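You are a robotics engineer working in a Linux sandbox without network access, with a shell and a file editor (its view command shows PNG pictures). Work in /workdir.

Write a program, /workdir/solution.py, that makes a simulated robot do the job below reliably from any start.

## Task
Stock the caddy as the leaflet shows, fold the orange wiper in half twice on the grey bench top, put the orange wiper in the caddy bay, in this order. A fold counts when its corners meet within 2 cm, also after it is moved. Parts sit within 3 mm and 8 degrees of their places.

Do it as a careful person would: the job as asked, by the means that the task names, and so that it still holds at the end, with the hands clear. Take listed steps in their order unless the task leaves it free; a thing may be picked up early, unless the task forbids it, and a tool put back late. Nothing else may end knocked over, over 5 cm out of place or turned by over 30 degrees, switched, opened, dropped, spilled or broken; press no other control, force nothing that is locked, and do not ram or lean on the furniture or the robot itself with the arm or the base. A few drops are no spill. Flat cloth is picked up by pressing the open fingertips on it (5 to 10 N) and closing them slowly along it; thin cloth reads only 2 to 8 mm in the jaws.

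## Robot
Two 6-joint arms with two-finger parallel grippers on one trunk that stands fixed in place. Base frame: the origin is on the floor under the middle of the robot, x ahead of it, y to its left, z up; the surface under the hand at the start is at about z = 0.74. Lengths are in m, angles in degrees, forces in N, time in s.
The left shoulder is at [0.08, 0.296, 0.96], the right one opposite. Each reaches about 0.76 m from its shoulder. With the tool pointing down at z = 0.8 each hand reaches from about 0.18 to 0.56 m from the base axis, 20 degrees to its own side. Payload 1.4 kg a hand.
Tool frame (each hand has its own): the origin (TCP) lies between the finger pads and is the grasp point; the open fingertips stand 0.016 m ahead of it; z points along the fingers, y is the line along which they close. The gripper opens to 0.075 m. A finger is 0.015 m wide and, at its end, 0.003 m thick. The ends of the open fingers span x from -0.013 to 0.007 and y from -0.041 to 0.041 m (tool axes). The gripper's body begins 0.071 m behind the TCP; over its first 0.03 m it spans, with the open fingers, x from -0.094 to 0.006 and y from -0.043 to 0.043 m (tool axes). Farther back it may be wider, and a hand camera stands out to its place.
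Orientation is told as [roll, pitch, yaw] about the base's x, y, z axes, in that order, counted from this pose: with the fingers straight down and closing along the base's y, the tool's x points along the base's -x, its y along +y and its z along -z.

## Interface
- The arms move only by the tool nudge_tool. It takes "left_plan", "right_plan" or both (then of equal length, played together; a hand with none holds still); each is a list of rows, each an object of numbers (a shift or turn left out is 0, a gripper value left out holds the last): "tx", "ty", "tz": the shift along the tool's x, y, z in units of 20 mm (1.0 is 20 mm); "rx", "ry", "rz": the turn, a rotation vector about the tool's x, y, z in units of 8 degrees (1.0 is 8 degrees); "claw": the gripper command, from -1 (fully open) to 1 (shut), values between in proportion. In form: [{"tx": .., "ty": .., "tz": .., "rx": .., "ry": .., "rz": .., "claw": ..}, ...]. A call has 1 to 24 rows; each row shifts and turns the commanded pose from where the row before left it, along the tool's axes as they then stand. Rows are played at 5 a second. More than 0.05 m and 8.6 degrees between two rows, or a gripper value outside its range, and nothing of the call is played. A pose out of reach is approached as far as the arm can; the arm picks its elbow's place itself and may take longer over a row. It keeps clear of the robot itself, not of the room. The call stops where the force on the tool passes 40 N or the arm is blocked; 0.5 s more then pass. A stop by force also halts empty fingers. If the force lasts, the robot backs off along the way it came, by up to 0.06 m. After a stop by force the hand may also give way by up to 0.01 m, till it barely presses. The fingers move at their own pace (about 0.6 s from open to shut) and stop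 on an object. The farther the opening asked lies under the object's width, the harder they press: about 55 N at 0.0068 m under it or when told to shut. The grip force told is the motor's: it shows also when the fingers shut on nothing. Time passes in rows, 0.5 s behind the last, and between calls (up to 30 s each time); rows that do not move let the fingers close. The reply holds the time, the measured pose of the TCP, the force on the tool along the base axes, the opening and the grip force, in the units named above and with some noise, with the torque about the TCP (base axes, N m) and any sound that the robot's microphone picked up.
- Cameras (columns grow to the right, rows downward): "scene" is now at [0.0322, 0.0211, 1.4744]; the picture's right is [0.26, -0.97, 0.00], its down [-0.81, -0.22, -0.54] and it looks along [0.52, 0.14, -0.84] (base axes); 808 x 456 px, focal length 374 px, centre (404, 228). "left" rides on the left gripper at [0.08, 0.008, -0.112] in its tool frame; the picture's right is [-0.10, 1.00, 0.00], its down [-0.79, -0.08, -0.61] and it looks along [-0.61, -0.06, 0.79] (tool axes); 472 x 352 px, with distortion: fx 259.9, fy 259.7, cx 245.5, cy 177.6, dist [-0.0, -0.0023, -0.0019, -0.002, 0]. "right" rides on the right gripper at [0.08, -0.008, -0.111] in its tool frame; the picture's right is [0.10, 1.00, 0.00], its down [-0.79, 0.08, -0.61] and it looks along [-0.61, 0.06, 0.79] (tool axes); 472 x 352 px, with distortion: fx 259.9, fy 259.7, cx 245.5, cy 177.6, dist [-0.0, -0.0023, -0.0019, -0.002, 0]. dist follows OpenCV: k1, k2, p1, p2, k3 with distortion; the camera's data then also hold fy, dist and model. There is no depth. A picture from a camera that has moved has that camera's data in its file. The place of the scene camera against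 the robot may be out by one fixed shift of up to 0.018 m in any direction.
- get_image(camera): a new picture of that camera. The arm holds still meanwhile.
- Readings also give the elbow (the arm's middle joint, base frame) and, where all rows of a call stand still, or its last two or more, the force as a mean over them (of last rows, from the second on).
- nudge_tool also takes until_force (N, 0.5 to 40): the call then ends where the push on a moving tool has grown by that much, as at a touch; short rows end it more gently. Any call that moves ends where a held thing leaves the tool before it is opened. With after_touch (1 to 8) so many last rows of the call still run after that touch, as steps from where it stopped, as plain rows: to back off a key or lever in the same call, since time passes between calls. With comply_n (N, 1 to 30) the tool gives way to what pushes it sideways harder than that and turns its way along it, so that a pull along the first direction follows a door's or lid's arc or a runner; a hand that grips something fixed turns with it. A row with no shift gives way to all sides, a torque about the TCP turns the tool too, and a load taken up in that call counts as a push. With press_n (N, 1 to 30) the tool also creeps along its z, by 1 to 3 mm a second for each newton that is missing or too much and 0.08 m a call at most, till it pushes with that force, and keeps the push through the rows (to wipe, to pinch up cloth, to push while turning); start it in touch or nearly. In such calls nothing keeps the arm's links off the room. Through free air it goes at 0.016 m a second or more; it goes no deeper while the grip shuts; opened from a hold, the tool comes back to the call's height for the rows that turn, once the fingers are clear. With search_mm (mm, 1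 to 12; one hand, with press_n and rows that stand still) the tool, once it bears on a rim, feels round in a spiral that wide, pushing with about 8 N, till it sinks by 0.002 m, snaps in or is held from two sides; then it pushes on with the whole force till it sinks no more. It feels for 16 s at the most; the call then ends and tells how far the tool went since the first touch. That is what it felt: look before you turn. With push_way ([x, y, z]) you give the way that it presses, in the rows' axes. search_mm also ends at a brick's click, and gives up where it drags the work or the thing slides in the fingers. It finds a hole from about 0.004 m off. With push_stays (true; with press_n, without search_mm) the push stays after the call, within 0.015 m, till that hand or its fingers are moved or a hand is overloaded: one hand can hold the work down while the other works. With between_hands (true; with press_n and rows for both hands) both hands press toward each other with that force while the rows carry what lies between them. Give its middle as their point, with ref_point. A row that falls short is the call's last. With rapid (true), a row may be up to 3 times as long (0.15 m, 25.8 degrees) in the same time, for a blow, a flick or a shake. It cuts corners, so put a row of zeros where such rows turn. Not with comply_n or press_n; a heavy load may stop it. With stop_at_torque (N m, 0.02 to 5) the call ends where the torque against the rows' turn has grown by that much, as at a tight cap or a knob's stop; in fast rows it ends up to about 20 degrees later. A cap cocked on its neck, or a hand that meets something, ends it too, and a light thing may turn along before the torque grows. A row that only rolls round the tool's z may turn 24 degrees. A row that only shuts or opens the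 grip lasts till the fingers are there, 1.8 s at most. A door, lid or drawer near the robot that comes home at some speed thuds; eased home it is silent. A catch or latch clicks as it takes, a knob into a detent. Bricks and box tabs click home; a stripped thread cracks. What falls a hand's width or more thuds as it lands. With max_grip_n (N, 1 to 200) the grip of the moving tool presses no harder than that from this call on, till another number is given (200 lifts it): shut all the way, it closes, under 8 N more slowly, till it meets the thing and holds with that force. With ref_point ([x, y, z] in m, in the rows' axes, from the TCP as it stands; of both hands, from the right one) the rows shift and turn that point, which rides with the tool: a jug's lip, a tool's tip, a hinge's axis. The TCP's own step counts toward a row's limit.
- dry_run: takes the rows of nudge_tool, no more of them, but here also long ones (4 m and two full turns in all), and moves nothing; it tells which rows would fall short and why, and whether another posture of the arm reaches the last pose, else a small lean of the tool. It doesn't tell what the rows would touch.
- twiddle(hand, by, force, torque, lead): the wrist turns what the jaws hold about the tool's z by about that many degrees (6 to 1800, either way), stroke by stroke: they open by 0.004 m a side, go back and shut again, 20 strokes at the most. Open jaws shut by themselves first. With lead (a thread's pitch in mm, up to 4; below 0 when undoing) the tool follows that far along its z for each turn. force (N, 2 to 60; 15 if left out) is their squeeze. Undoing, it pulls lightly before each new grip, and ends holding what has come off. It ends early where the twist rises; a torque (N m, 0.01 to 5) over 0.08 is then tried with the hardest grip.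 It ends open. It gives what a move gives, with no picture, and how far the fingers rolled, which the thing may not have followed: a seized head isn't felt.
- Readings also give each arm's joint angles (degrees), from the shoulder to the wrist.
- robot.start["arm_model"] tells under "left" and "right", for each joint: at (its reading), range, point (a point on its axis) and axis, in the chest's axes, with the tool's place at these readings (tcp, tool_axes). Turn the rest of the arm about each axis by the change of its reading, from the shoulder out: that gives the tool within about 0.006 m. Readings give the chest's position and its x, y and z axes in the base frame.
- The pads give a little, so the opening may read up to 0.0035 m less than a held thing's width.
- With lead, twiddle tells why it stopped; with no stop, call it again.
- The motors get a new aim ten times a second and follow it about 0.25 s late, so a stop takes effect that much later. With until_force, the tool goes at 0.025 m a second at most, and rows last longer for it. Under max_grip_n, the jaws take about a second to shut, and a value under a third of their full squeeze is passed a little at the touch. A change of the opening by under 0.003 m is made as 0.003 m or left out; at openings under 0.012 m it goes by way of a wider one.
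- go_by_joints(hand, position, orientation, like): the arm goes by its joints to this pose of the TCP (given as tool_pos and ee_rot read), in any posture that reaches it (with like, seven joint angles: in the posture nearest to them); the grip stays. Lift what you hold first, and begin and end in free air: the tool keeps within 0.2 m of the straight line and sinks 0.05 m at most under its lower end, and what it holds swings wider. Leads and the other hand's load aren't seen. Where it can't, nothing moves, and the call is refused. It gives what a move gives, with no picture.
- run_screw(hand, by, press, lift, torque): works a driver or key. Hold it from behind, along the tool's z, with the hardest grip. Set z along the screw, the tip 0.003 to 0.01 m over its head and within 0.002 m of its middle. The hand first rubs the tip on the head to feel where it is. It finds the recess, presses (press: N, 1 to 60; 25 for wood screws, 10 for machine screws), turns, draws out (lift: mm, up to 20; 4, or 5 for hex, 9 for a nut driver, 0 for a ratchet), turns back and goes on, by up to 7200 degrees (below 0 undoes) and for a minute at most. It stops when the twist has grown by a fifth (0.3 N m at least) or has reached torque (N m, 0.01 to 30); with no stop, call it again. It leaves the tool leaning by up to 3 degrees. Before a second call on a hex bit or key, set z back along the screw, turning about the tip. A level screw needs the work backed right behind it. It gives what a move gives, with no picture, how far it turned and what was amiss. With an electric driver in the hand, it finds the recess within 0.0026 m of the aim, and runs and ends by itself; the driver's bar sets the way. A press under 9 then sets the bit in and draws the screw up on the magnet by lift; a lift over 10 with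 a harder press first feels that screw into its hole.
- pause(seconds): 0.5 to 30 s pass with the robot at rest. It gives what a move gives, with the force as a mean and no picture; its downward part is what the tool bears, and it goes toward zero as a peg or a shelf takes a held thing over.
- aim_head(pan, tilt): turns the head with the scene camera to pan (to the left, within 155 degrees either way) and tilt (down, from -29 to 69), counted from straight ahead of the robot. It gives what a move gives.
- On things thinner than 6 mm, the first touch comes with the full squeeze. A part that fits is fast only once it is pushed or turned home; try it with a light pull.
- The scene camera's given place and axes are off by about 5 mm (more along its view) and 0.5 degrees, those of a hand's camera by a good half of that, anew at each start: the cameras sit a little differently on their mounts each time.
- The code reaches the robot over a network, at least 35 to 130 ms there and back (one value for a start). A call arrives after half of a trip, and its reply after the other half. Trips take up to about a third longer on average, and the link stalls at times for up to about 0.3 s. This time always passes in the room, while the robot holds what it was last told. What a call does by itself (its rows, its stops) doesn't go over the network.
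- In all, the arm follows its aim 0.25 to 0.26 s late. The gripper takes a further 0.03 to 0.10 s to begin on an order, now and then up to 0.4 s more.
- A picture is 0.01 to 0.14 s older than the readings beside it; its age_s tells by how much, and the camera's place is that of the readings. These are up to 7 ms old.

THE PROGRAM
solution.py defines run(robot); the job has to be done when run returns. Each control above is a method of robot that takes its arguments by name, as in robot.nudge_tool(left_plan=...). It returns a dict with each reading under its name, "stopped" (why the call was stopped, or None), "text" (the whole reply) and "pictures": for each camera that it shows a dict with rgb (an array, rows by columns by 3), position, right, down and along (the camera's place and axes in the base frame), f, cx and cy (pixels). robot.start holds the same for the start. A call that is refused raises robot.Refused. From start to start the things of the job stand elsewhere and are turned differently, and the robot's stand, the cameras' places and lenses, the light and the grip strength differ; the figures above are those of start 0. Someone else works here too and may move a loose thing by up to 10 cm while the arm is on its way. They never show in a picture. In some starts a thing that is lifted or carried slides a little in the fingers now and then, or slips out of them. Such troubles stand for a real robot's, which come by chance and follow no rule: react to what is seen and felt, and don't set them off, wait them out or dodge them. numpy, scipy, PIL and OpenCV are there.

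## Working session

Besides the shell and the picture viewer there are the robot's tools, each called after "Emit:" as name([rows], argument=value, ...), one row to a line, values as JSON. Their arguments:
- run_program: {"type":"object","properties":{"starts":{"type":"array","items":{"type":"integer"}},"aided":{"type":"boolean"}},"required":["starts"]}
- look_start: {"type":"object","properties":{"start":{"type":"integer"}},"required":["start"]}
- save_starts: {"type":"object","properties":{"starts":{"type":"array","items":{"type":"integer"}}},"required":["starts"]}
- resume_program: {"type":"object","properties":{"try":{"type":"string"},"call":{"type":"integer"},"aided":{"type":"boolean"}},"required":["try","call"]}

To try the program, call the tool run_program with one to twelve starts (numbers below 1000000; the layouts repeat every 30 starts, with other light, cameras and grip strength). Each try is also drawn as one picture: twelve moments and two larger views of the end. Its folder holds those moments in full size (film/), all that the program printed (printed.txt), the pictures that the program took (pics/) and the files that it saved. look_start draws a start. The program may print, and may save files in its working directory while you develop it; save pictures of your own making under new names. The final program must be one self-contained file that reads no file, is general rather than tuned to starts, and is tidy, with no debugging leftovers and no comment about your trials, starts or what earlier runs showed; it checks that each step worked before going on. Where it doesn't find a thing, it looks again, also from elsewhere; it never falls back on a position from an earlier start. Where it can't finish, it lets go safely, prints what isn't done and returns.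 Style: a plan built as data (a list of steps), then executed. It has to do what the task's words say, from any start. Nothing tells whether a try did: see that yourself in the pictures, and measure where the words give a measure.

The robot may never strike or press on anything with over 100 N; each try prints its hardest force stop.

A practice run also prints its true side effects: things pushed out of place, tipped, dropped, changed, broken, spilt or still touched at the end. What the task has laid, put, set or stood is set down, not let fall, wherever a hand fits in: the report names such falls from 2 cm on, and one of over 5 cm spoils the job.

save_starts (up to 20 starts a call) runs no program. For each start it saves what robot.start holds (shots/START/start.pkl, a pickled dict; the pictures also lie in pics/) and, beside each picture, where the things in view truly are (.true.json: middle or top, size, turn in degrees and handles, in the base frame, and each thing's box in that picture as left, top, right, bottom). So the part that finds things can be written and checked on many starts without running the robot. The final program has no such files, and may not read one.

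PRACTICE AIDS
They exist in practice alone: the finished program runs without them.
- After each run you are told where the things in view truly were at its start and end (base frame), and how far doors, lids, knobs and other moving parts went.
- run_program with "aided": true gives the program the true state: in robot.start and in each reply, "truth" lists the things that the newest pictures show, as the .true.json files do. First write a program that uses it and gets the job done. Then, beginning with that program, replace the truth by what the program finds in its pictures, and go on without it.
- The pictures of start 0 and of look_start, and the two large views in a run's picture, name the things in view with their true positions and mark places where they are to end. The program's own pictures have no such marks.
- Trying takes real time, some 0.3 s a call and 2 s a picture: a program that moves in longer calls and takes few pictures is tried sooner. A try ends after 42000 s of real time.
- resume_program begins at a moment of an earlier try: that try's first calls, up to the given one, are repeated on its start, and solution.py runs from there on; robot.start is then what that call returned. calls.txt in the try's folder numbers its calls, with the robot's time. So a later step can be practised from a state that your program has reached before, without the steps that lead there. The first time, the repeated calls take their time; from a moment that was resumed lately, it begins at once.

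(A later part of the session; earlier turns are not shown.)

Emit:
resume_program(try="052_start25", call=157, aided=true)

```text
start 25: the program ran to its end; ended at 308 s after 29 calls; force stops 0; side effects: none; picture: runs/059_start25/film.png
truly, at the start (base frame, m): oil bottle middle [0.507, 0.265, 0.784], turned -85.0 degrees; spirit bottle middle [0.41, 0.229, 0.778], turned -69.0 degrees; grease pot middle [0.462, 0.385, 0.764], turned 4.0 degrees; polish bottle middle [0.58, 0.252, 0.774], turned -128.0 degrees; swab tube middle [0.555, 0.142, 0.78], turned 46.0 degrees; brass brush middle [0.453, 0.217, 0.781], turned -90.0 degrees; go gauge middle [0.301, 0.254, 0.773], turned -85.0 degrees; loupe middle [0.197, 0.29, 0.761], turned 62.0 degrees; no-go gauge middle [0.254, 0.328, 0.773], turned -67.0 degrees; bristle brush middle [0.225, 0.215, 0.781], turned -93.0 degrees; orange wiper middle [0.373, -0.197, 0.763], its own corners [[0.375, -0.222, 0.741], [0.304, -0.263, 0.741], [0.411, -0.177, 0.748], [0.425, -0.092, 0.741]], 23% lying open; grey bench top top [0.498, -0.16, 0.74], turned -90.0 degrees; caddy bay top [0.298, 0.055, 0.744], turned -90.0 degrees; care caddy middle [0.348, 0.055, 0.752], turned -90.0 degrees; leaflet middle [0.707, -0.02, 0.873], turned -88.0 degrees
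truly, at the end (base frame, m): oil bottle middle [0.507, 0.265, 0.784], turned -85.0 degrees; spirit bottle middle [0.41, 0.229, 0.778], turned -69.0 degrees; grease pot middle [0.462, 0.385, 0.764], turned 4.0 degrees; polish bottle middle [0.58, 0.252, 0.774], turned -128.0 degrees; swab tube middle [0.555, 0.142, 0.78], turned 46.0 degrees; brass brush middle [0.453, 0.217, 0.781], turned -90.0 degrees; go gauge middle [0.301, 0.254, 0.773], turned -85.0 degrees; loupe middle [0.197, 0.29, 0.761], turned 62.0 degrees; no-go gauge middle [0.254, 0.328, 0.773], turned -67.0 degrees; bristle brush middle [0.225, 0.215, 0.781], turned -93.0 degrees; orange wiper middle [0.43, -0.235, 0.749], its own corners [[0.375, -0.265, 0.741], [0.374, -0.317, 0.749], [0.419, -0.24, 0.744], [0.493, -0.25, 0.752]], 25% lying open; grey bench top top [0.498, -0.16, 0.74], turned -90.0 degrees; caddy bay top [0.298, 0.055, 0.744], turned -90.0 degrees
```

```bash
cd /workdir/dev; R=$(ls ../runs | tail -1); X="ironed\|strip" C=260 ./L.sh $R 5 0.6 1 99
```

```text
[c2 t269.2] chosen 0.0 [(5, 0, ([ 0.4206, -0.3973]))]
[c7 t278.6] touch {'right': (([-1.2,  0.7, -5.6]), ([-0.5,  0.2, 16.4]))}
[c10 t282.5] closed [0.0024]
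[c10 t282.5] wiper closed [[0.309, -0.144, 0.75], [0.317, -0.155, 0.744], [0.379, -0.428, 0.755], [0.356, -0.431, 0.745]] 0.5 0.767 sides [0.291 0.015 0.28  0.025]
[c11 t283.8] chosen 0.0 [(0, 0, ([ 0.4019, -0.2347]))]
[c15 t288.2] wiper hanging [[0.377, -0.267, 0.751], [0.378, -0.326, 0.744], [0.381, -0.372, 0.965], [0.497, -0.324, 0.83]] 0.14 1.012 sides [0.155 0.059 0.226 0.184]
[c19 t292.5] wiper top [[0.376, -0.264, 0.741], [0.376, -0.318, 0.75], [0.38, -0.168, 0.812], [0.492, -0.24, 0.761]] 0.31 0.85 sides [0.12  0.055 0.162 0.143]
[c19 t292.5] off [ 0.046 -0.021  0.   ]
[c19 t292.5] chosen 0.1 [(0, 5, ([ 0.4479, -0.2557]))]
[c23 t299.6] touch {'right': (([-5.9, -1.9, -5.7]), ([ 1. , -0.3, 11.2]))}
[c24 t299.6] wiper placed [[0.376, -0.265, 0.741], [0.374, -0.315, 0.749], [0.415, -0.234, 0.746], [0.493, -0.245, 0.752]] 0.24 0.77 sides [0.119 0.051 0.091 0.079]
[c26 t302.1] wiper opened [[0.375, -0.265, 0.741], [0.375, -0.317, 0.75], [0.42, -0.24, 0.744], [0.491, -0.249, 0.753]] 0.24 0.77 sides [0.118 0.053 0.089 0.072]
[c29 t308.1] square 0.0217 [([0.375, -0.333], 108, [0.136, 0.064], 0.002), ([0.519, -0.289], 60, [0.036, 0.148], 0.01), ([0.496, -0.169], 103, [0.124, 0.076], 0.002), ([0.354, -0.174], 89, [0.08, 0.128], 0.003), ([0.343, -0.289], 124, [0.06, 0.084], 0.002)]
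[c29 t308.1] wiper square [[0.375, -0.265, 0.741], [0.374, -0.317, 0.749], [0.419, -0.24, 0.744], [0.493, -0.25, 0.752]] 0.25 0.771 sides [0.119 0.053 0.089 0.075]
[c29 t308.1] square fold1 err [0.0526 0.0751] all 0.1366
```

View /workdir/view/v.png

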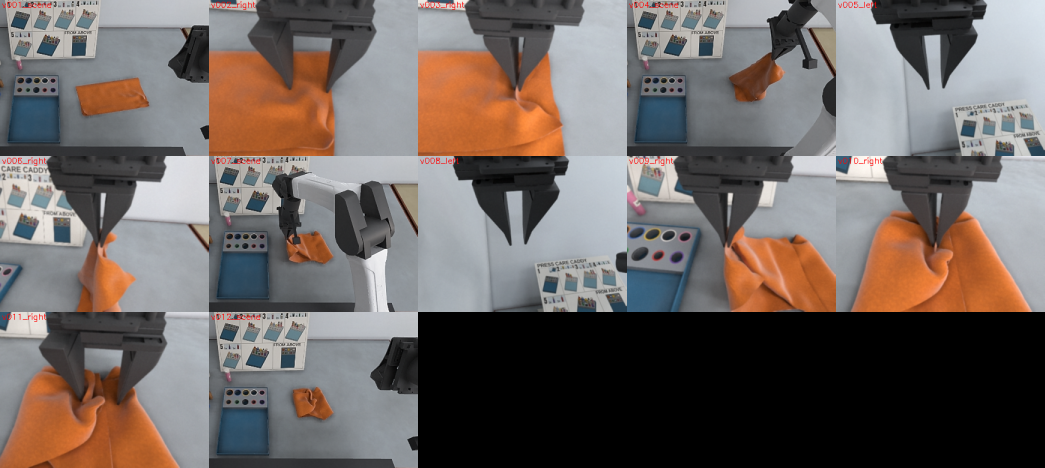

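```bash
cd /workdir/dev; cat crop.py; python3 - <<'E'
import glob,pickle,numpy as np,cv2
def im(n):
    f=glob.glob(f'../runs/056_start25/v{n:03d}_*.pkl')[0]; return pickle.load(open(f,'rb'))['view']['rgb']
ims=[cv2.resize(im(n)[110:290,140:440],None,fx=1.7,fy=1.7,interpolation=cv2.INTER_CUBIC) for n in (10,13,14,11,12,15)]
cv2.imwrite('../view/v.png',np.vstack([np.hstack(ims[:3]),np.hstack(ims[3:])])[...,::-1])
E
```

```text
from lib import *
import sys,glob
run=sys.argv[1]; ims=[]; S=float(sys.argv[3]) if len(sys.argv)>3 else 2; cols=int(sys.argv[4]) if len(sys.argv)>4 else 4
for n in sys.argv[2].split(','):
    v=load_view(glob.glob(f'../runs/{run}/v{int(n):03d}_*.pkl')[0]); im=v.rgb[::-1,::-1] if v.cam!='scene' else v.rgb
    im=im[110:290,120:340] if v.cam!='scene' else cv2.resize(im[150:420,330:660],(220,180),interpolation=cv2.INTER_AREA)
    im=cv2.resize(np.ascontiguousarray(im),None,fx=S,fy=S,interpolation=cv2.INTER_CUBIC); im=np.clip(im*1.25,0,255).astype(np.uint8)[...,::-1].copy(); cv2.putText(im,n,(2,14),0,0.5,(0,255,0)); ims.append(im)
while len(ims)%cols: ims.append(ims[0]*0)
cv2.imwrite('../view/v.png',np.vstack([np.hstack(ims[i:i+cols]) for i in range(0,len(ims),cols)]))
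```

View /workdir/view/v.png

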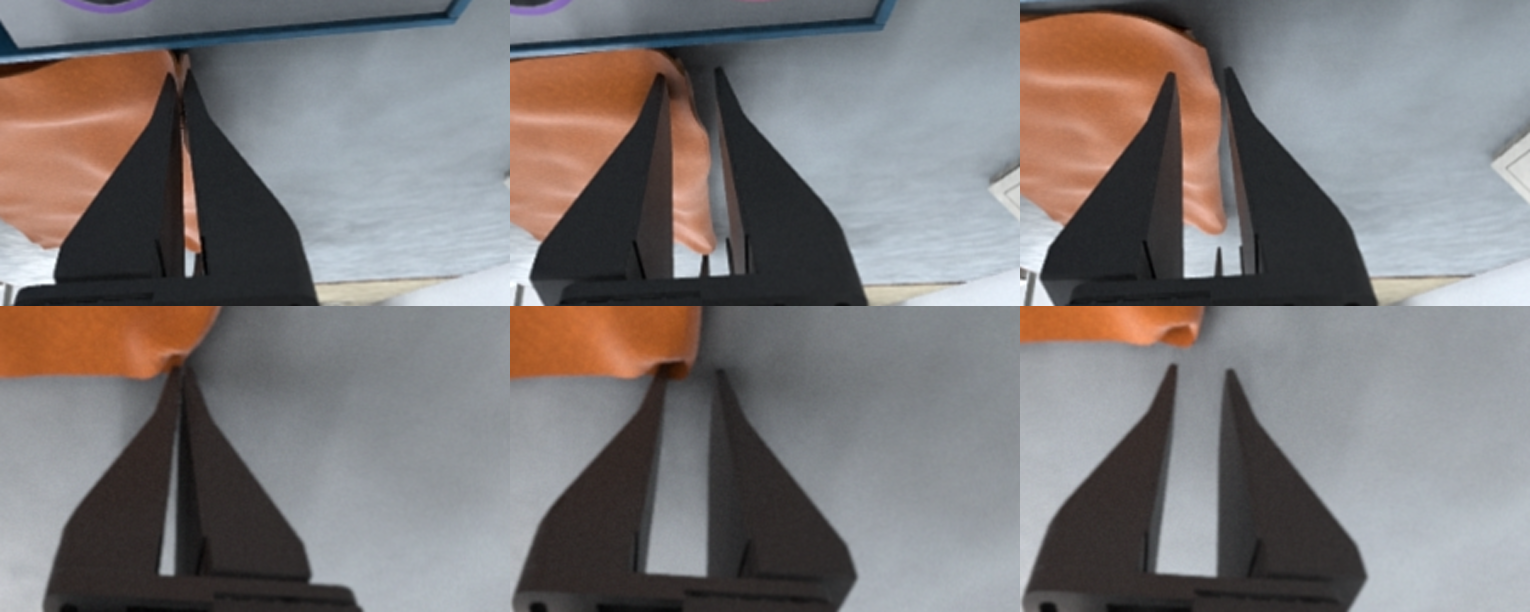

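```bash
cd /workdir/dev; python3 - <<'E'
p='src/66_folding.py'; s=open(p).read()
a=s.index("    def clips(self"); b=s.index("    def seen_in")
s=s[:a]+'''    def clips(self, hand, plies, depth):
        """Pinches that take one of the two edges next to a corner, this deep into the cloth."""
        return [clip(self.corners[hand] + (depth, CLIP_INSET) @ ways, level(turn)[:2] @ ways, depth, plies, (turn / 12) ** 2)
                for ways in (self.ways[hand], self.ways[hand][::-1]) for turn in range(-20, 21, 10)]

'''+s[b:]
s=s.replace('''depths = {"left": DEEP if plies > 1 else SHALLOW, "right": SHALLOW}''','''depths = {"left": SHALLOW, "right": DEEP if plies > 1 else SHALLOW}''')
s=s.replace("def folding_place(room):","def folding_place(room, width):").replace("left - 2 * HALF_SIDE * level(90)","left - width * level(90)")
open(p,'w').write(s)
E
cat > c27.py <<'E'
def run(robot):
    rig,caddy=dev_setup(robot,park=False); rig.look('scene'); room=dev_room(caddy); room.parts={}
    o=survey(rig,'strip'); h=hem_toward(o,90,-1); fold_in_half(rig,room,h,2,folding_place(room,HALF_SIDE))
    survey(rig,'square')
E
python3 build.py c27.py 25
```

```text
(no output)
```

Emit:
resume_program(try="052_start25", call=157, aided=true)

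```text
start 25: the program ran to its end; ended at 288 s after 16 calls; force stops 0; side effects: press wiper is still touched; picture: runs/060_start25/film.png
truly, at the start (base frame, m): oil bottle middle [0.507, 0.265, 0.784], turned -85.0 degrees; spirit bottle middle [0.41, 0.229, 0.778], turned -69.0 degrees; grease pot middle [0.462, 0.385, 0.764], turned 4.0 degrees; polish bottle middle [0.58, 0.252, 0.774], turned -128.0 degrees; swab tube middle [0.555, 0.142, 0.78], turned 46.0 degrees; brass brush middle [0.453, 0.217, 0.781], turned -90.0 degrees; go gauge middle [0.301, 0.254, 0.773], turned -85.0 degrees; loupe middle [0.197, 0.29, 0.761], turned 62.0 degrees; no-go gauge middle [0.254, 0.328, 0.773], turned -67.0 degrees; bristle brush middle [0.225, 0.215, 0.781], turned -93.0 degrees; orange wiper middle [0.373, -0.197, 0.763], its own corners [[0.375, -0.222, 0.741], [0.304, -0.263, 0.741], [0.411, -0.177, 0.748], [0.425, -0.092, 0.741]], 23% lying open; grey bench top top [0.498, -0.16, 0.74], turned -90.0 degrees; caddy bay top [0.298, 0.055, 0.744], turned -90.0 degrees; care caddy middle [0.348, 0.055, 0.752], turned -90.0 degrees; leaflet middle [0.707, -0.02, 0.873], turned -88.0 degrees
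truly, at the end (base frame, m): grease pot middle [0.462, 0.385, 0.764], turned 4.0 degrees; loupe middle [0.197, 0.29, 0.761], turned 62.0 degrees; bristle brush middle [0.225, 0.215, 0.781], turned -93.0 degrees; orange wiper middle [0.4, -0.273, 0.749], its own corners [[0.336, -0.139, 0.773], [0.34, -0.15, 0.78], [0.35, -0.414, 0.759], [0.344, -0.418, 0.745]], 45% lying open; grey bench top top [0.498, -0.16, 0.74], turned -90.0 degrees; caddy bay top [0.298, 0.055, 0.744], turned -90.0 degrees; care caddy middle [0.348, 0.055, 0.752], turned -90.0 degrees; leaflet middle [0.707, -0.02, 0.873], turned -88.0 degrees
```

```bash
cd /workdir/dev; R=$(ls ../runs | tail -1); X="strip" C=260 ./L.sh $R 6 0.55 2 99
```

```text
[c2 t269.2] chosen 17.9 [(-72, 35, ([ 0.4439, -0.133 ])), (-72, -15, ([ 0.3238, -0.1575]))]
[c6 t275.9] seen 2 [(([ 0.4478, -0.123 ]), 90, ([0.144, 0.076]), (0.003))]
[c6 t275.9] seen 3 [(([ 0.4508, -0.1253]), 91, ([0.144, 0.136]), (0.002))]
[c6 t275.9] seen 4 [(([ 0.451 , -0.1235]), 90, ([0.148, 0.072]), (0.001))]
[c6 t275.9] seen 2 [(([ 0.3048, -0.143 ]), 88, ([0.084, 0.144]), (0.006))]
[c6 t275.9] seen 3 []
[c6 t275.9] seen 4 [(([ 0.3072, -0.1428]), 86, ([0.144, 0.148]), (0.004))]
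[c6 t275.9] hem {'left': ([ 0.4508, -0.1235,  0.742 ]), 'right': ([ 0.306 , -0.1429,  0.742 ])} ['left', 'right']
[c10 t281.8] touch {'left': (([-0.5,  1.1, -0.9]), ([-2.5,  3.1,  5.6])), 'right': (([-2. , -1.7, -2.7]), ([ 2.3, -1.9,  6.6]))}
[c15 t286.4] closed [0.0, 0.0035]
[c15 t286.4] wiper closed [[0.332, -0.139, 0.746], [0.334, -0.152, 0.752], [0.351, -0.417, 0.76], [0.346, -0.421, 0.745]] 0.46 0.764 sides [0.282 0.014 0.266 0.016]
[c16 t287.8] .py", line 1876, in run
                                                  ~~~~~~~~~~~~^^^^^^^^^^^^^^^^^^^^^^^^^^^^^^^^^^^^^^^^^^^^
  File "solution.py", line 1757, in fold_in_half
    held = take_hem(rig, room, hem, plies, goal)
  File "solution.py", line 1751, in take_hem
    return HeldHem(seen, close_on(rig, {hand: hold.moved(pose_of(seen.corners[hand] - hem.corners[hand]))
                         ~~~~~~~~^^^^^^^^^^^^^^^^^^^^^^^^^^^^^^^^^^^^^^^^^^^^^^^^^^^^^^^^^^^^^^^^^^^^^^^^
                                        for hand, hold in holds.items()}))
                                        ^^^^^^^^^^^^^^^^^^^^^^^^^^^^^^^^^
  File "solution.py", line 1563, in close_on
    raise Trouble("the fingers did not catch the wiper")
<run_path>.Trouble: the fingers did not catch the wiper
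```

View /workdir/view/v.png

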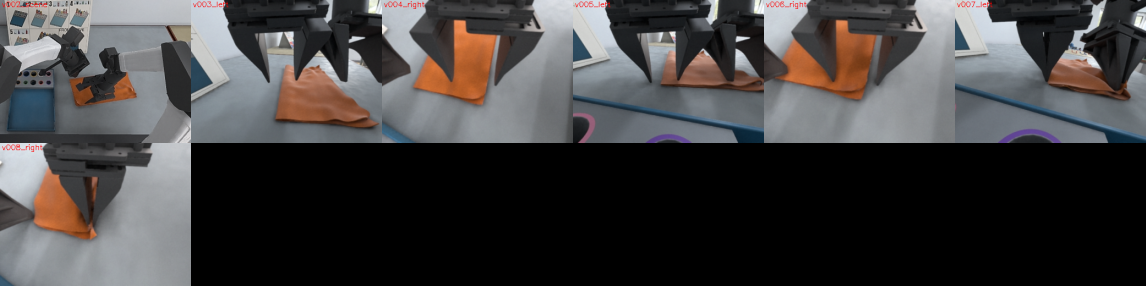

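```bash
cd /workdir/dev; python3 crop.py 060_start25 5,7,6,8 1.6 4; grep "^c1[0-6] " ../runs/060_start25/moves.txt | cut -c1-200
```

```text
c10 t281.8 left at [ 0.4468 -0.1283  0.7592] off [-1.6 -0.  -0.8] [ 0.14  0.32 -0.63  0.85 -0.02 -0.46] F [-2.5  3.1  5.6] open 0.0365 {} None []
c10 t281.8 right at [ 0.3257 -0.1698  0.7578] off [-1.9 -1.6 -2.8] [ 0.05  0.29  0.25 -0.19  0.55  0.  ] F [ 2.3 -1.9  6.6] open 0.0589 {} None []
c13 t286.4 left at [ 0.439  -0.1348  0.7588] off [ 8.3 -1.  -0.4] [-0.32  0.11  0.07 -1.74  0.48 -0.52] F [ 2.13 -0.85  3.44] open 0.0 {} None []
c13 t286.4 right at [ 0.3373 -0.1644  0.7573] off [-13.3  -4.3  -1. ] [-0.42 -0.51  0.2   3.76 -0.18 -0.46] F [-2.78 -3.51  8.52] open 0.0035 {} None []
c16 t287.8 left at [ 0.4428 -0.1337  0.7817] off [ 3.7  1.1 -2.1] [-0.29  0.89 -1.34  0.51  0.07 -0.27] F [ 2.  -1.8 -1. ] open 0.0 {} None []
c16 t287.8 right at [ 0.3431 -0.1634  0.7863] off [5.8 0.9 4.4] [-0.24 -0.55 -0.11 -0.84 -0.44 -0.07] F [-0.2  0.  -1.4] open 0.0032 {} None []
```

View /workdir/view/v.png

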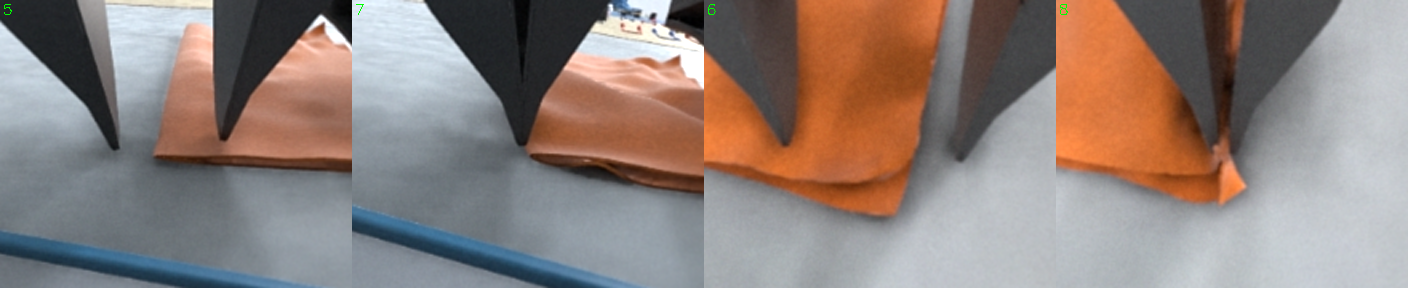

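```bash
cd /workdir/dev; python3 - <<'E'
p='src/66_folding.py'; s=open(p).read()
s=s.replace('''depths = {"left": SHALLOW, "right": DEEP if plies > 1 else SHALLOW}''','''depths = {"left": DEEP, "right": DEEP}''')
open(p,'w').write(s)
E
python3 build.py c27.py 25
```

```text
(no output)
```

Emit:
resume_program(try="052_start25", call=157, aided=true)

```text
start 25: the program ran to its end; ended at 269 s after 2 calls; force stops 0; side effects: none; picture: runs/061_start25/film.png
truly, at the start (base frame, m): oil bottle middle [0.507, 0.265, 0.784], turned -85.0 degrees; spirit bottle middle [0.41, 0.229, 0.778], turned -69.0 degrees; grease pot middle [0.462, 0.385, 0.764], turned 4.0 degrees; polish bottle middle [0.58, 0.252, 0.774], turned -128.0 degrees; swab tube middle [0.555, 0.142, 0.78], turned 46.0 degrees; brass brush middle [0.453, 0.217, 0.781], turned -90.0 degrees; go gauge middle [0.301, 0.254, 0.773], turned -85.0 degrees; loupe middle [0.197, 0.29, 0.761], turned 62.0 degrees; no-go gauge middle [0.254, 0.328, 0.773], turned -67.0 degrees; bristle brush middle [0.225, 0.215, 0.781], turned -93.0 degrees; orange wiper middle [0.373, -0.197, 0.763], its own corners [[0.375, -0.222, 0.741], [0.304, -0.263, 0.741], [0.411, -0.177, 0.748], [0.425, -0.092, 0.741]], 23% lying open; grey bench top top [0.498, -0.16, 0.74], turned -90.0 degrees; caddy bay top [0.298, 0.055, 0.744], turned -90.0 degrees; care caddy middle [0.348, 0.055, 0.752], turned -90.0 degrees; leaflet middle [0.707, -0.02, 0.873], turned -88.0 degrees
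truly, at the end (base frame, m): oil bottle middle [0.507, 0.265, 0.784], turned -85.0 degrees; spirit bottle middle [0.41, 0.229, 0.778], turned -69.0 degrees; grease pot middle [0.462, 0.385, 0.764], turned 4.0 degrees; polish bottle middle [0.58, 0.252, 0.774], turned -128.0 degrees; swab tube middle [0.555, 0.142, 0.78], turned 46.0 degrees; brass brush middle [0.453, 0.217, 0.781], turned -90.0 degrees; go gauge middle [0.301, 0.254, 0.773], turned -85.0 degrees; loupe middle [0.197, 0.29, 0.761], turned 62.0 degrees; no-go gauge middle [0.254, 0.328, 0.773], turned -67.0 degrees; bristle brush middle [0.225, 0.215, 0.781], turned -93.0 degrees; orange wiper middle [0.4, -0.281, 0.743], its own corners [[0.308, -0.144, 0.75], [0.317, -0.155, 0.744], [0.361, -0.426, 0.761], [0.354, -0.433, 0.745]], 51% lying open; grey bench top top [0.498, -0.16, 0.74], turned -90.0 degrees; caddy bay top [0.298, 0.055, 0.744], turned -90.0 degrees
```

```bash
cd /workdir/dev; R=$(ls ../runs | tail -1); X="strip\|seen" C=260 ./L.sh $R 6 0.55 5 99
```

```text
[c2 t269.2] Traceback (most recent call last):
  File "solution.py", line 1881, in run
    try: _run(Rec(robot))
         ~~~~^^^^^^^^^^^^
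  File "solution.py", line 1876, in run
                                                  ~~~~~~~~~~~~^^^^^^^^^^^^^^^^^^^^^^^^^^^^^^^^^^^^^^^^^^^^
  File "solution.py", line 1757, in fold_in_half
    held = take_hem(rig, room, hem, plies, goal)
  File "solution.py", line 1745, in take_hem
    holds = choose_holds(room, {hand: hem.clips(hand, plies, depths[hand]) for hand in SIDE},
                         {hand: hem.onto(goal, hand) for hand in SIDE})
  File "solution.py", line 1519, in choose_holds
    raise Trouble("the hands cannot take the wiper where it lies")
<run_path>.Trouble: the hands cannot take the wiper where it lies
Traceback (most recent call last):
  File "/workdir/dev/mv.py", line 12, in <module>
    ims+=[vimg(f) for f in fs]; ims+=[ims[0]*0]*(-len(ims)%cols)
                                      ~~~^^^
IndexError: list index out of range
```

View /workdir/view/v.png

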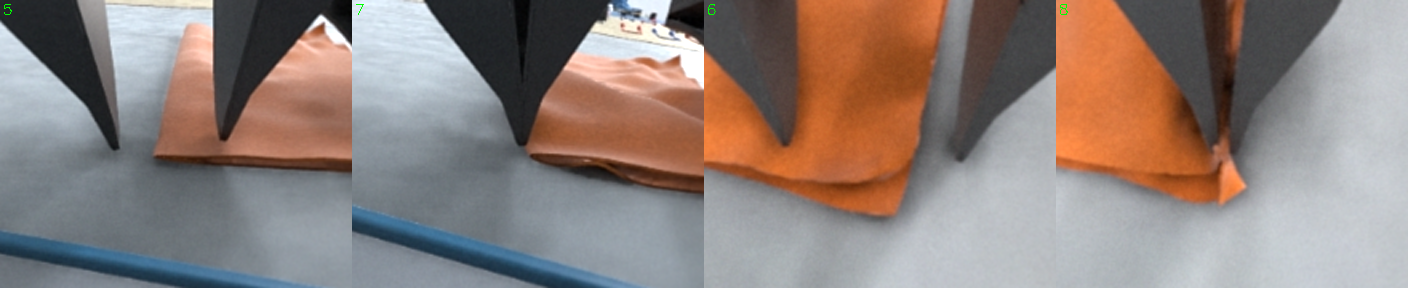

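```bash
cd /workdir/dev; sed -i 's/^    ims+=\[vimg(f) for f in fs\]/    ims+=[vimg(f) for f in fs] or [np.zeros((9,9,3),np.uint8)]/' mv.py; cat > g1.py <<'E'
from lib import *
import lib; lib._D.on=False
def room_for(cx,cy):
    r=dev_room(pose_of([cx,cy,0])); return r
def best(room,pl,pr):
    A=holds_for(room,'left',pl); B=holds_for(room,'right',pr); out=(-9,None)
    bb=[balls_at('right',b.resting) for b in B]
    for a in A:
        ba=balls_at('left',a.resting)
        for b,q in zip(B,bb):
            g=balls_apart(ba,q); s=min(g,0.045)-0.001*(a.cost+b.cost)
            if s>out[0]: out=(s,(round(g*1e3),a.lean,b.lean))
    return out[1]
for cx,cy in [(.498,.055),(.398,.105),(.448,.205)]:
    room=room_for(cx,cy); g=folding_place(room,HALF_SIDE); L=g.corners['left']
    hem=Hem.straight({'left':L+[HALF_SIDE,0,0],'right':L},level(-90)); print(cx,cy)
    def opts(h):
        w=hem.ways[h]; c=hem.corners[h]; o=[]
        for name,ways in (('side',w),('across',w[::-1])):
            for f in (1,-1):
                p=clip(c+(DEEP,CLIP_INSET)@ways,ways[0],DEEP,2); o.append((name,replace(p,facing=f*np.cross(UP,p.way))))
        return o
    for (nl,pl),(nr,pr) in product(opts('left'),opts('right')):
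        a=best(room,pl,pr); b=best(room,pl.moved(hem.onto(g,'left')),pr.moved(hem.onto(g,'right')))
        if a and b: print('  ',nl,round(heading_of(pl.facing)),nr,round(heading_of(pr.facing)),a,b)
E
python3 g1.py
```

```text
0.498 0.055
0.398 0.105
0.448 0.205
   side -90 across 0 (17, 35, 30) (46, 0, 45)
```

```bash
cd /workdir/dev; cat >> g1.py <<'E'
    for h in SIDE:
        for n,p in opts(h):
            a=[k.lean for k in holds_for(room,h,p)]; b=[k.lean for k in holds_for(room,h,p.moved(hem.onto(g,h)))]
            print('     ',h,n,round(heading_of(p.facing)),(min(a),max(a)) if a else None,(min(b),max(b)) if b else None)
E
python3 g1.py; cat src/25_things.py | sed -n 1,75p
```

```text
0.498 0.055
      left side -90 None (10, 50)
      left side 90 None None
      left across 0 (35, 50) None
      left across -180 None (10, 40)
      right side 90 (-20, 50) None
      right side -90 (-20, -15) (-20, 45)
      right across 0 (-15, 50) (-20, 50)
      right across -180 None (-20, 20)
0.398 0.105
      left side -90 None (-15, 35)
      left side 90 None None
      left across 0 (25, 50) None
      left across -180 None (-5, 50)
      right side 90 (-15, 50) None
      right side -90 None (-20, 35)
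      right across 0 (-20, 35) (-20, 50)
      right across -180 None (-20, 0)
0.448 0.205
   side -90 across 0 (17, 35, 30) (46, 0, 45)
      left side -90 (35, 40) (-15, 35)
      left side 90 None None
      left across 0 (10, 50) None
      left across -180 None (-10, 40)
      right side 90 (-20, 50) None
      right side -90 None (-20, 35)
      right across 0 (-15, 35) (-20, 50)
      right across -180 None (-20, -5)
# ---------------------------------------------------------------- the caddy and its parts

CADDY_HALF = np.array([0.15, 0.10])
DECK_Z = BENCH_Z + 0.024
BAY_Z = BENCH_Z + 0.004
BAY_MIDDLE, BAY_HALF = np.array([-0.05, 0.0, 0.0]), 0.096

# How the parts' paints look beside a bench top of (128, 128, 128).
PAINTS = {
    "orange": (175, 90, 25), "blue": (40, 75, 160), "yellow": (180, 140, 20), "white": (195, 188, 180),
    "pink": (185, 90, 125), "brown": (125, 72, 38), "green": (18, 100, 35), "black": (35, 34, 34),
    "red": (145, 22, 22), "purple": (85, 40, 125), "gold": (165, 125, 35), "beige": (165, 145, 115),
    "lens": (140, 160, 170),
}


@dataclass(frozen=True)
class Kind:
    """A part as the leaflet shows it: the step it goes in at, its socket and its shape.

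    The shape lists height, radius (both in mm) and the paint of the band that ends there,
    from the foot up; the body's straight side is its first band after the foot's taper.
    """

    name: str
    step: int
    row: int
    column: int
    ring: float
    shape: tuple
    label: tuple = (0, 0)

    @property
    def socket(self):
        """The socket's mouth in the caddy's frame."""
        return np.array([(0.121, 0.072)[self.row], 0.037 * (2 - self.column), DECK_Z])

    @cached_property
    def heights(self):
        return np.array([band[0] for band in self.shape]) / 1000

    @cached_property
    def radii(self):
        return np.array([band[1] for band in self.shape]) / 1000

    @property
    def paint(self):
        return self.shape[2][2]

    @property
    def radius(self):
        return self.radii[2]

    @property
    def length(self):
        return self.heights[-1]

    def radius_at(self, heights):
        return np.interp(heights, self.heights, self.radii)


def body(paint, radius, height):
    return (0, radius - 2.5, None), (4, radius, paint), (height, radius, paint)


def brush(handle, bristles):
    return body(handle, 9, 49) + ((55, 6.5, handle), (63, 6.2, None), (81, 7.5, bristles), (82, 6.5, bristles),
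                                  (82, 0, bristles))


def gauge(paint):
    return body(paint, 7, 45) + ((48, 4.5, paint), (48, 2.4, paint), (65, 2.4, None), (65, 0, None))


KINDS = [
```

```bash
cd /workdir/dev; cat > g2.py <<'E'
from lib import *
import lib; lib._D.on=False
def pairs(A,B):
    bb=[balls_at('right',b.resting) for b in B]; out=(-9,None)
    for a in A:
        ba=balls_at('left',a.resting)
        for b,q in zip(B,bb):
            g=balls_apart(ba,q); s=min(g,0.045)-0.001*(a.cost+b.cost)
            if s>out[0]: out=(s,(round(g*1e3),a.lean,b.lean))
    return out
def both(room,h,p,m):
    o=[]
    for f in (1,-1):
        q=replace(p,facing=f*np.cross(UP,p.way)); a=holds_for(room,h,q); b=holds_for(room,h,q.moved(m)) if a else []
        if a and b: o.append((q,a[:8],b[:8]))
    return o
for cx,cy in [(.498,.055),(.398,.105),(.348,.055),(.448,.205)]:
  room=dev_room(pose_of([cx,cy,0]))
  for dy,gh in ((0.14,0),(0.18,0),(0.14,-20),(0.18,-20)):
    L=np.array([max(room.front+0.035,0.27),min(cy-dy,0.0),WIPER_Z]); G=L+[0.05*(gh<0),-0.01,0]
    g=Hem.straight({'left':G,'right':G+HALF_SIDE*level(gh-90)},level(gh))
    hem=Hem.straight({'left':L+[HALF_SIDE,0,0],'right':L},level(-90))
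    Ls=[x for p in hem.pleats('left') for x in both(room,'left',p,hem.onto(g,'left'))]
    Rs=[x for p in hem.clips('right',2,DEEP)[::2] for x in both(room,'right',p,hem.onto(g,'right'))]
    res=[]
    for (pl,a,b),(pr,c,d) in product(Ls,Rs):
        u,v=pairs(a,c),pairs(b,d); res.append((round(min(u[0],v[0]),3),round(heading_of(pl.facing)),round(heading_of(pr.facing)),u[1],v[1]))
    print(cx,cy,dy,gh,len(Ls),len(Rs),sorted(res)[::-1][:2])
E
python3 g2.py | sed 's/np.float64//g'
```

```text
0.498 0.055 0.14 0 5 4 [((-0.001), -90, -90, (13, 45, -20), (13, 45, -20)), ((-0.003), -105, -90, (11, 45, -20), (11, 45, -20))]
0.498 0.055 0.18 0 3 4 [((0.0), -90, -90, (13, 45, -20), (13, 45, -20)), ((-0.005), -90, -70, (6, 45, -20), (6, 45, -20))]
0.498 0.055 0.14 -20 5 5 [((-0.001), -90, -90, (13, 45, -20), (13, 45, -20)), ((-0.003), -105, -90, (11, 45, -20), (11, 45, -20))]
0.498 0.055 0.18 -20 3 4 [((0.0), -90, -90, (13, 45, -20), (13, 45, -20)), ((-0.005), -90, -70, (6, 45, -20), (6, 45, -20))]
0.398 0.105 0.14 0 10 3 [((-0.022), -90, -70, (1, 40, -20), (-18, -20, 15)), ((-0.024), -75, -70, (-11, 40, -20), (-12, -20, 15))]
0.398 0.105 0.18 0 8 3 [((-0.02), -75, -70, (-6, 45, -20), (-15, -15, 15)), ((-0.023), -30, -70, (-13, 20, -20), (25, -20, 15))]
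0.398 0.105 0.14 -20 11 3 [((-0.013), -90, -70, (1, 40, -20), (-7, 35, -20)), ((-0.02), -105, -70, (-7, 35, -20), (-7, 35, -20))]
0.398 0.105 0.18 -20 9 3 [((-0.01), -90, -70, (6, 45, -20), (1, 40, -20)), ((-0.019), -105, -70, (-2, 40, -20), (4, 45, -20))]
0.348 0.055 0.14 0 7 3 [((-0.022), -30, -70, (-12, 15, -20), (19, -15, 0)), ((-0.026), -75, -70, (-16, 30, -10), (-17, -10, 15))]
0.348 0.055 0.18 0 1 4 [((-0.027), -45, -70, (-17, 25, -20), (23, -20, 15)), ((-0.027), -45, -90, (-9, 25, -20), (34, -20, 0))]
0.348 0.055 0.14 -20 8 3 [((-0.021), -15, -70, (-11, 20, -20), (18, -5, -15)), ((-0.022), -30, -70, (-12, 15, -20), (11, -5, 5))]
0.348 0.055 0.18 -20 4 4 [((-0.015), -75, -90, (6, 45, -20), (-4, 25, -20)), ((-0.021), -75, -70, (-6, 45, -20), (-16, 30, -10))]
0.448 0.205 0.14 0 9 3 [((-0.022), -90, -70, (-7, 35, -20), (-18, -20, 15)), ((-0.026), -75, -70, (-11, 40, -20), (-12, -20, 15))]
0.448 0.205 0.18 0 9 3 [((-0.022), -90, -70, (-7, 35, -20), (-18, -20, 15)), ((-0.026), -75, -70, (-11, 40, -20), (-12, -20, 15))]
0.448 0.205 0.14 -20 11 4 [((-0.019), 0, -70, (-7, 10, -20), (34, -20, -20)), ((-0.02), 0, 70, (-16, 10, 20), (24, -20, 0))]
0.448 0.205 0.18 -20 11 4 [((-0.019), 0, -70, (-7, 10, -20), (34, -20, -20)), ((-0.02), 0, 70, (-16, 10, 20), (24, -20, 0))]
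```

```bash
cd /workdir/dev; sed -n 150,185p old_wiper3.py; python3 - <<'E'
import json,numpy as np
for s in range(30):
    t={x['name']:x for x in json.load(open(f'../shots/{s}/pics/000_scene.true.json'))['things']}
    w=t['orange wiper']; c=t['care caddy']['centre']; k=np.array(w['own_corners'])
    print(s,np.round(c[:2],2),np.round(w['centre'][:2],2),'rL',np.round(np.linalg.norm(k[:,:2]-[.06,.3],axis=1),2),'xmin-front',round(k[:,0].min()-c[0]+.19,3))
E
grep -n "def park_pose" -A4 src/30_deck.py; sed -n '/^def calibrate/,/^def /p' src/30_deck.py
```

```text
def pinches_along(place, way, opening=PINCH_OPENING):
    """Both pinches at a place whose jaws close along a direction."""
    return [Pinch(place, heading_of(way) + turn, opening) for turn in (-90, 90)]


def pinches_near(outline, point, way, inset=0.008):
    """For each heading the pinch nearest to a point that has both fingertips on the cloth.

    Those cost least that close along the given direction.
    """
    places = Chart(point - 0.06, point + 0.06, 0.002).points(WIPER_Z).reshape(-1, 3)
    pinches = []
    for heading in heading_of(way) + np.arange(-180, 180, 7.5):
        apart = level(heading + 90) * (PINCH_OPENING / 2 + 0.0015)
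        inside = np.minimum(*(WIPER_CHART.read(outline.depth, places + side * apart) for side in (-1, 1)))
        costs = np.linalg.norm(places - point, axis=1) + 5 * np.maximum(inset - inside, 0)
        pinches.append(Pinch(places[costs.argmin()], heading, cost=costs.min() / 0.01 + 6 - 6 * abs(unit(apart) @ unit(way))))
    return pinches


@dataclass
class Hold:
    """A hand's pinch, its pose for taking it and its pose for laying the cloth down."""

    pinch: Pinch
    start: np.ndarray
    end: np.ndarray
    cost: float


def choose_holds(room, candidates, motion):
    """The cheapest hold for each hand that keeps the arms apart before and after a motion."""
    options = {}
    for hand, pinches in candidates.items():
0 [0.45 0.16] [ 0.42 -0.15] rL [0.58 0.66 0.6  0.48] xmin-front 0.113
1 [0.4 0.1] [ 0.48 -0.22] rL [0.66 0.71 0.69 0.59] xmin-front 0.228
2 [0.45 0.06] [ 0.55 -0.23] rL [0.74 0.77 0.72 0.63] xmin-front 0.27
3 [0.5 0.1] [ 0.6  -0.23] rL [0.76 0.81 0.78 0.66] xmin-front 0.262
4 [0.45 0.1 ] [ 0.48 -0.26] rL [0.7  0.74 0.75 0.67] xmin-front 0.174
5 [0.45 0.2 ] [ 0.54 -0.05] rL [0.6  0.6  0.59 0.55] xmin-front 0.227
6 [0.5  0.16] [ 0.6 -0.1] rL [0.67 0.69 0.68 0.64] xmin-front 0.233
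7 [0.45 0.2 ] [ 0.45 -0.14] rL [0.59 0.63 0.56 0.51] xmin-front 0.136
8 [0.5 0.1] [ 0.56 -0.14] rL [0.69 0.71 0.66 0.6 ] xmin-front 0.22
9 [0.45 0.06] [ 0.47 -0.26] rL [0.68 0.71 0.69 0.61] xmin-front 0.136
10 [0.5  0.06] [ 0.55 -0.23] rL [0.74 0.77 0.73 0.65] xmin-front 0.192
11 [0.45 0.1 ] [ 0.54 -0.24] rL [0.72 0.72 0.73 0.67] xmin-front 0.209
12 [0.45 0.1 ] [ 0.44 -0.18] rL [0.6  0.65 0.61 0.53] xmin-front 0.119
13 [0.45 0.1 ] [ 0.5  -0.24] rL [0.68 0.7  0.72 0.67] xmin-front 0.159
14 [0.45 0.06] [ 0.44 -0.23] rL [0.65 0.65 0.68 0.64] xmin-front 0.101
15 [0.45 0.06] [ 0.54 -0.32] rL [0.77 0.83 0.8  0.72] xmin-front 0.234
16 [0.45 0.06] [ 0.57 -0.27] rL [0.78 0.83 0.77 0.67] xmin-front 0.29
17 [0.5  0.06] [ 0.51 -0.25] rL [0.72 0.75 0.74 0.64] xmin-front 0.143
18 [0.5 0.1] [ 0.49 -0.18] rL [0.65 0.7  0.61 0.55] xmin-front 0.147
19 [0.4 0.1] [ 0.5  -0.19] rL [0.66 0.73 0.66 0.57] xmin-front 0.243
20 [0.45 0.16] [ 0.48 -0.11] rL [0.6  0.63 0.59 0.51] xmin-front 0.192
21 [0.45 0.1 ] [ 0.49 -0.22] rL [0.68 0.72 0.66 0.57] xmin-front 0.189
22 [0.4  0.06] [ 0.46 -0.28] rL [0.71 0.74 0.71 0.63] xmin-front 0.195
23 [0.5  0.06] [ 0.54 -0.26] rL [0.75 0.79 0.72 0.64] xmin-front 0.198
24 [0.5  0.06] [ 0.54 -0.32] rL [0.78 0.83 0.79 0.72] xmin-front 0.183
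25 [0.35 0.06] [ 0.37 -0.2 ] rL [0.61 0.61 0.59 0.54] xmin-front 0.146
26 [0.4 0.1] [ 0.5 -0.2] rL [0.65 0.67 0.68 0.63] xmin-front 0.225
27 [0.5  0.06] [ 0.61 -0.24] rL [0.77 0.79 0.78 0.72] xmin-front 0.238
28 [0.45 0.06] [ 0.46 -0.22] rL [0.68 0.71 0.63 0.55] xmin-front 0.171
29 [0.5  0.16] [ 0.53 -0.1 ] rL [0.61 0.64 0.61 0.51] xmin-front 0.165
239:def park_pose(hand):
240-    return tool_pose([0.28, 0.29 * SIDE[hand], 1.14], 0, 55)
241-
242-
243-def deck_viewpoints(room, hand, count=11):
def calibrate(rig, room):
    """Show the deck to both hands' cameras and fit the arms; returns the caddy's pose."""
    sightings = {}
    for hand in SIDE:
        sightings[hand] = []
        for pose in deck_viewpoints(room, hand):
            travel(rig, room, {hand: pose}, height=BENCH_Z + 0.2, rest=1)
            sighting = sight_deck(rig.look(hand), room.caddy, search=50)
            if sighting and sighting.marks > 100:
                sightings[hand].append(sighting)
        travel(rig, room, {hand: park_pose(hand)}, height=BENCH_Z + 0.2)
        if len(sightings[hand]) < 6:
            raise Trouble(f"the {hand} hand's camera does not find the caddy's deck")
    return fit_arms(rig, sightings, room.caddy)
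```

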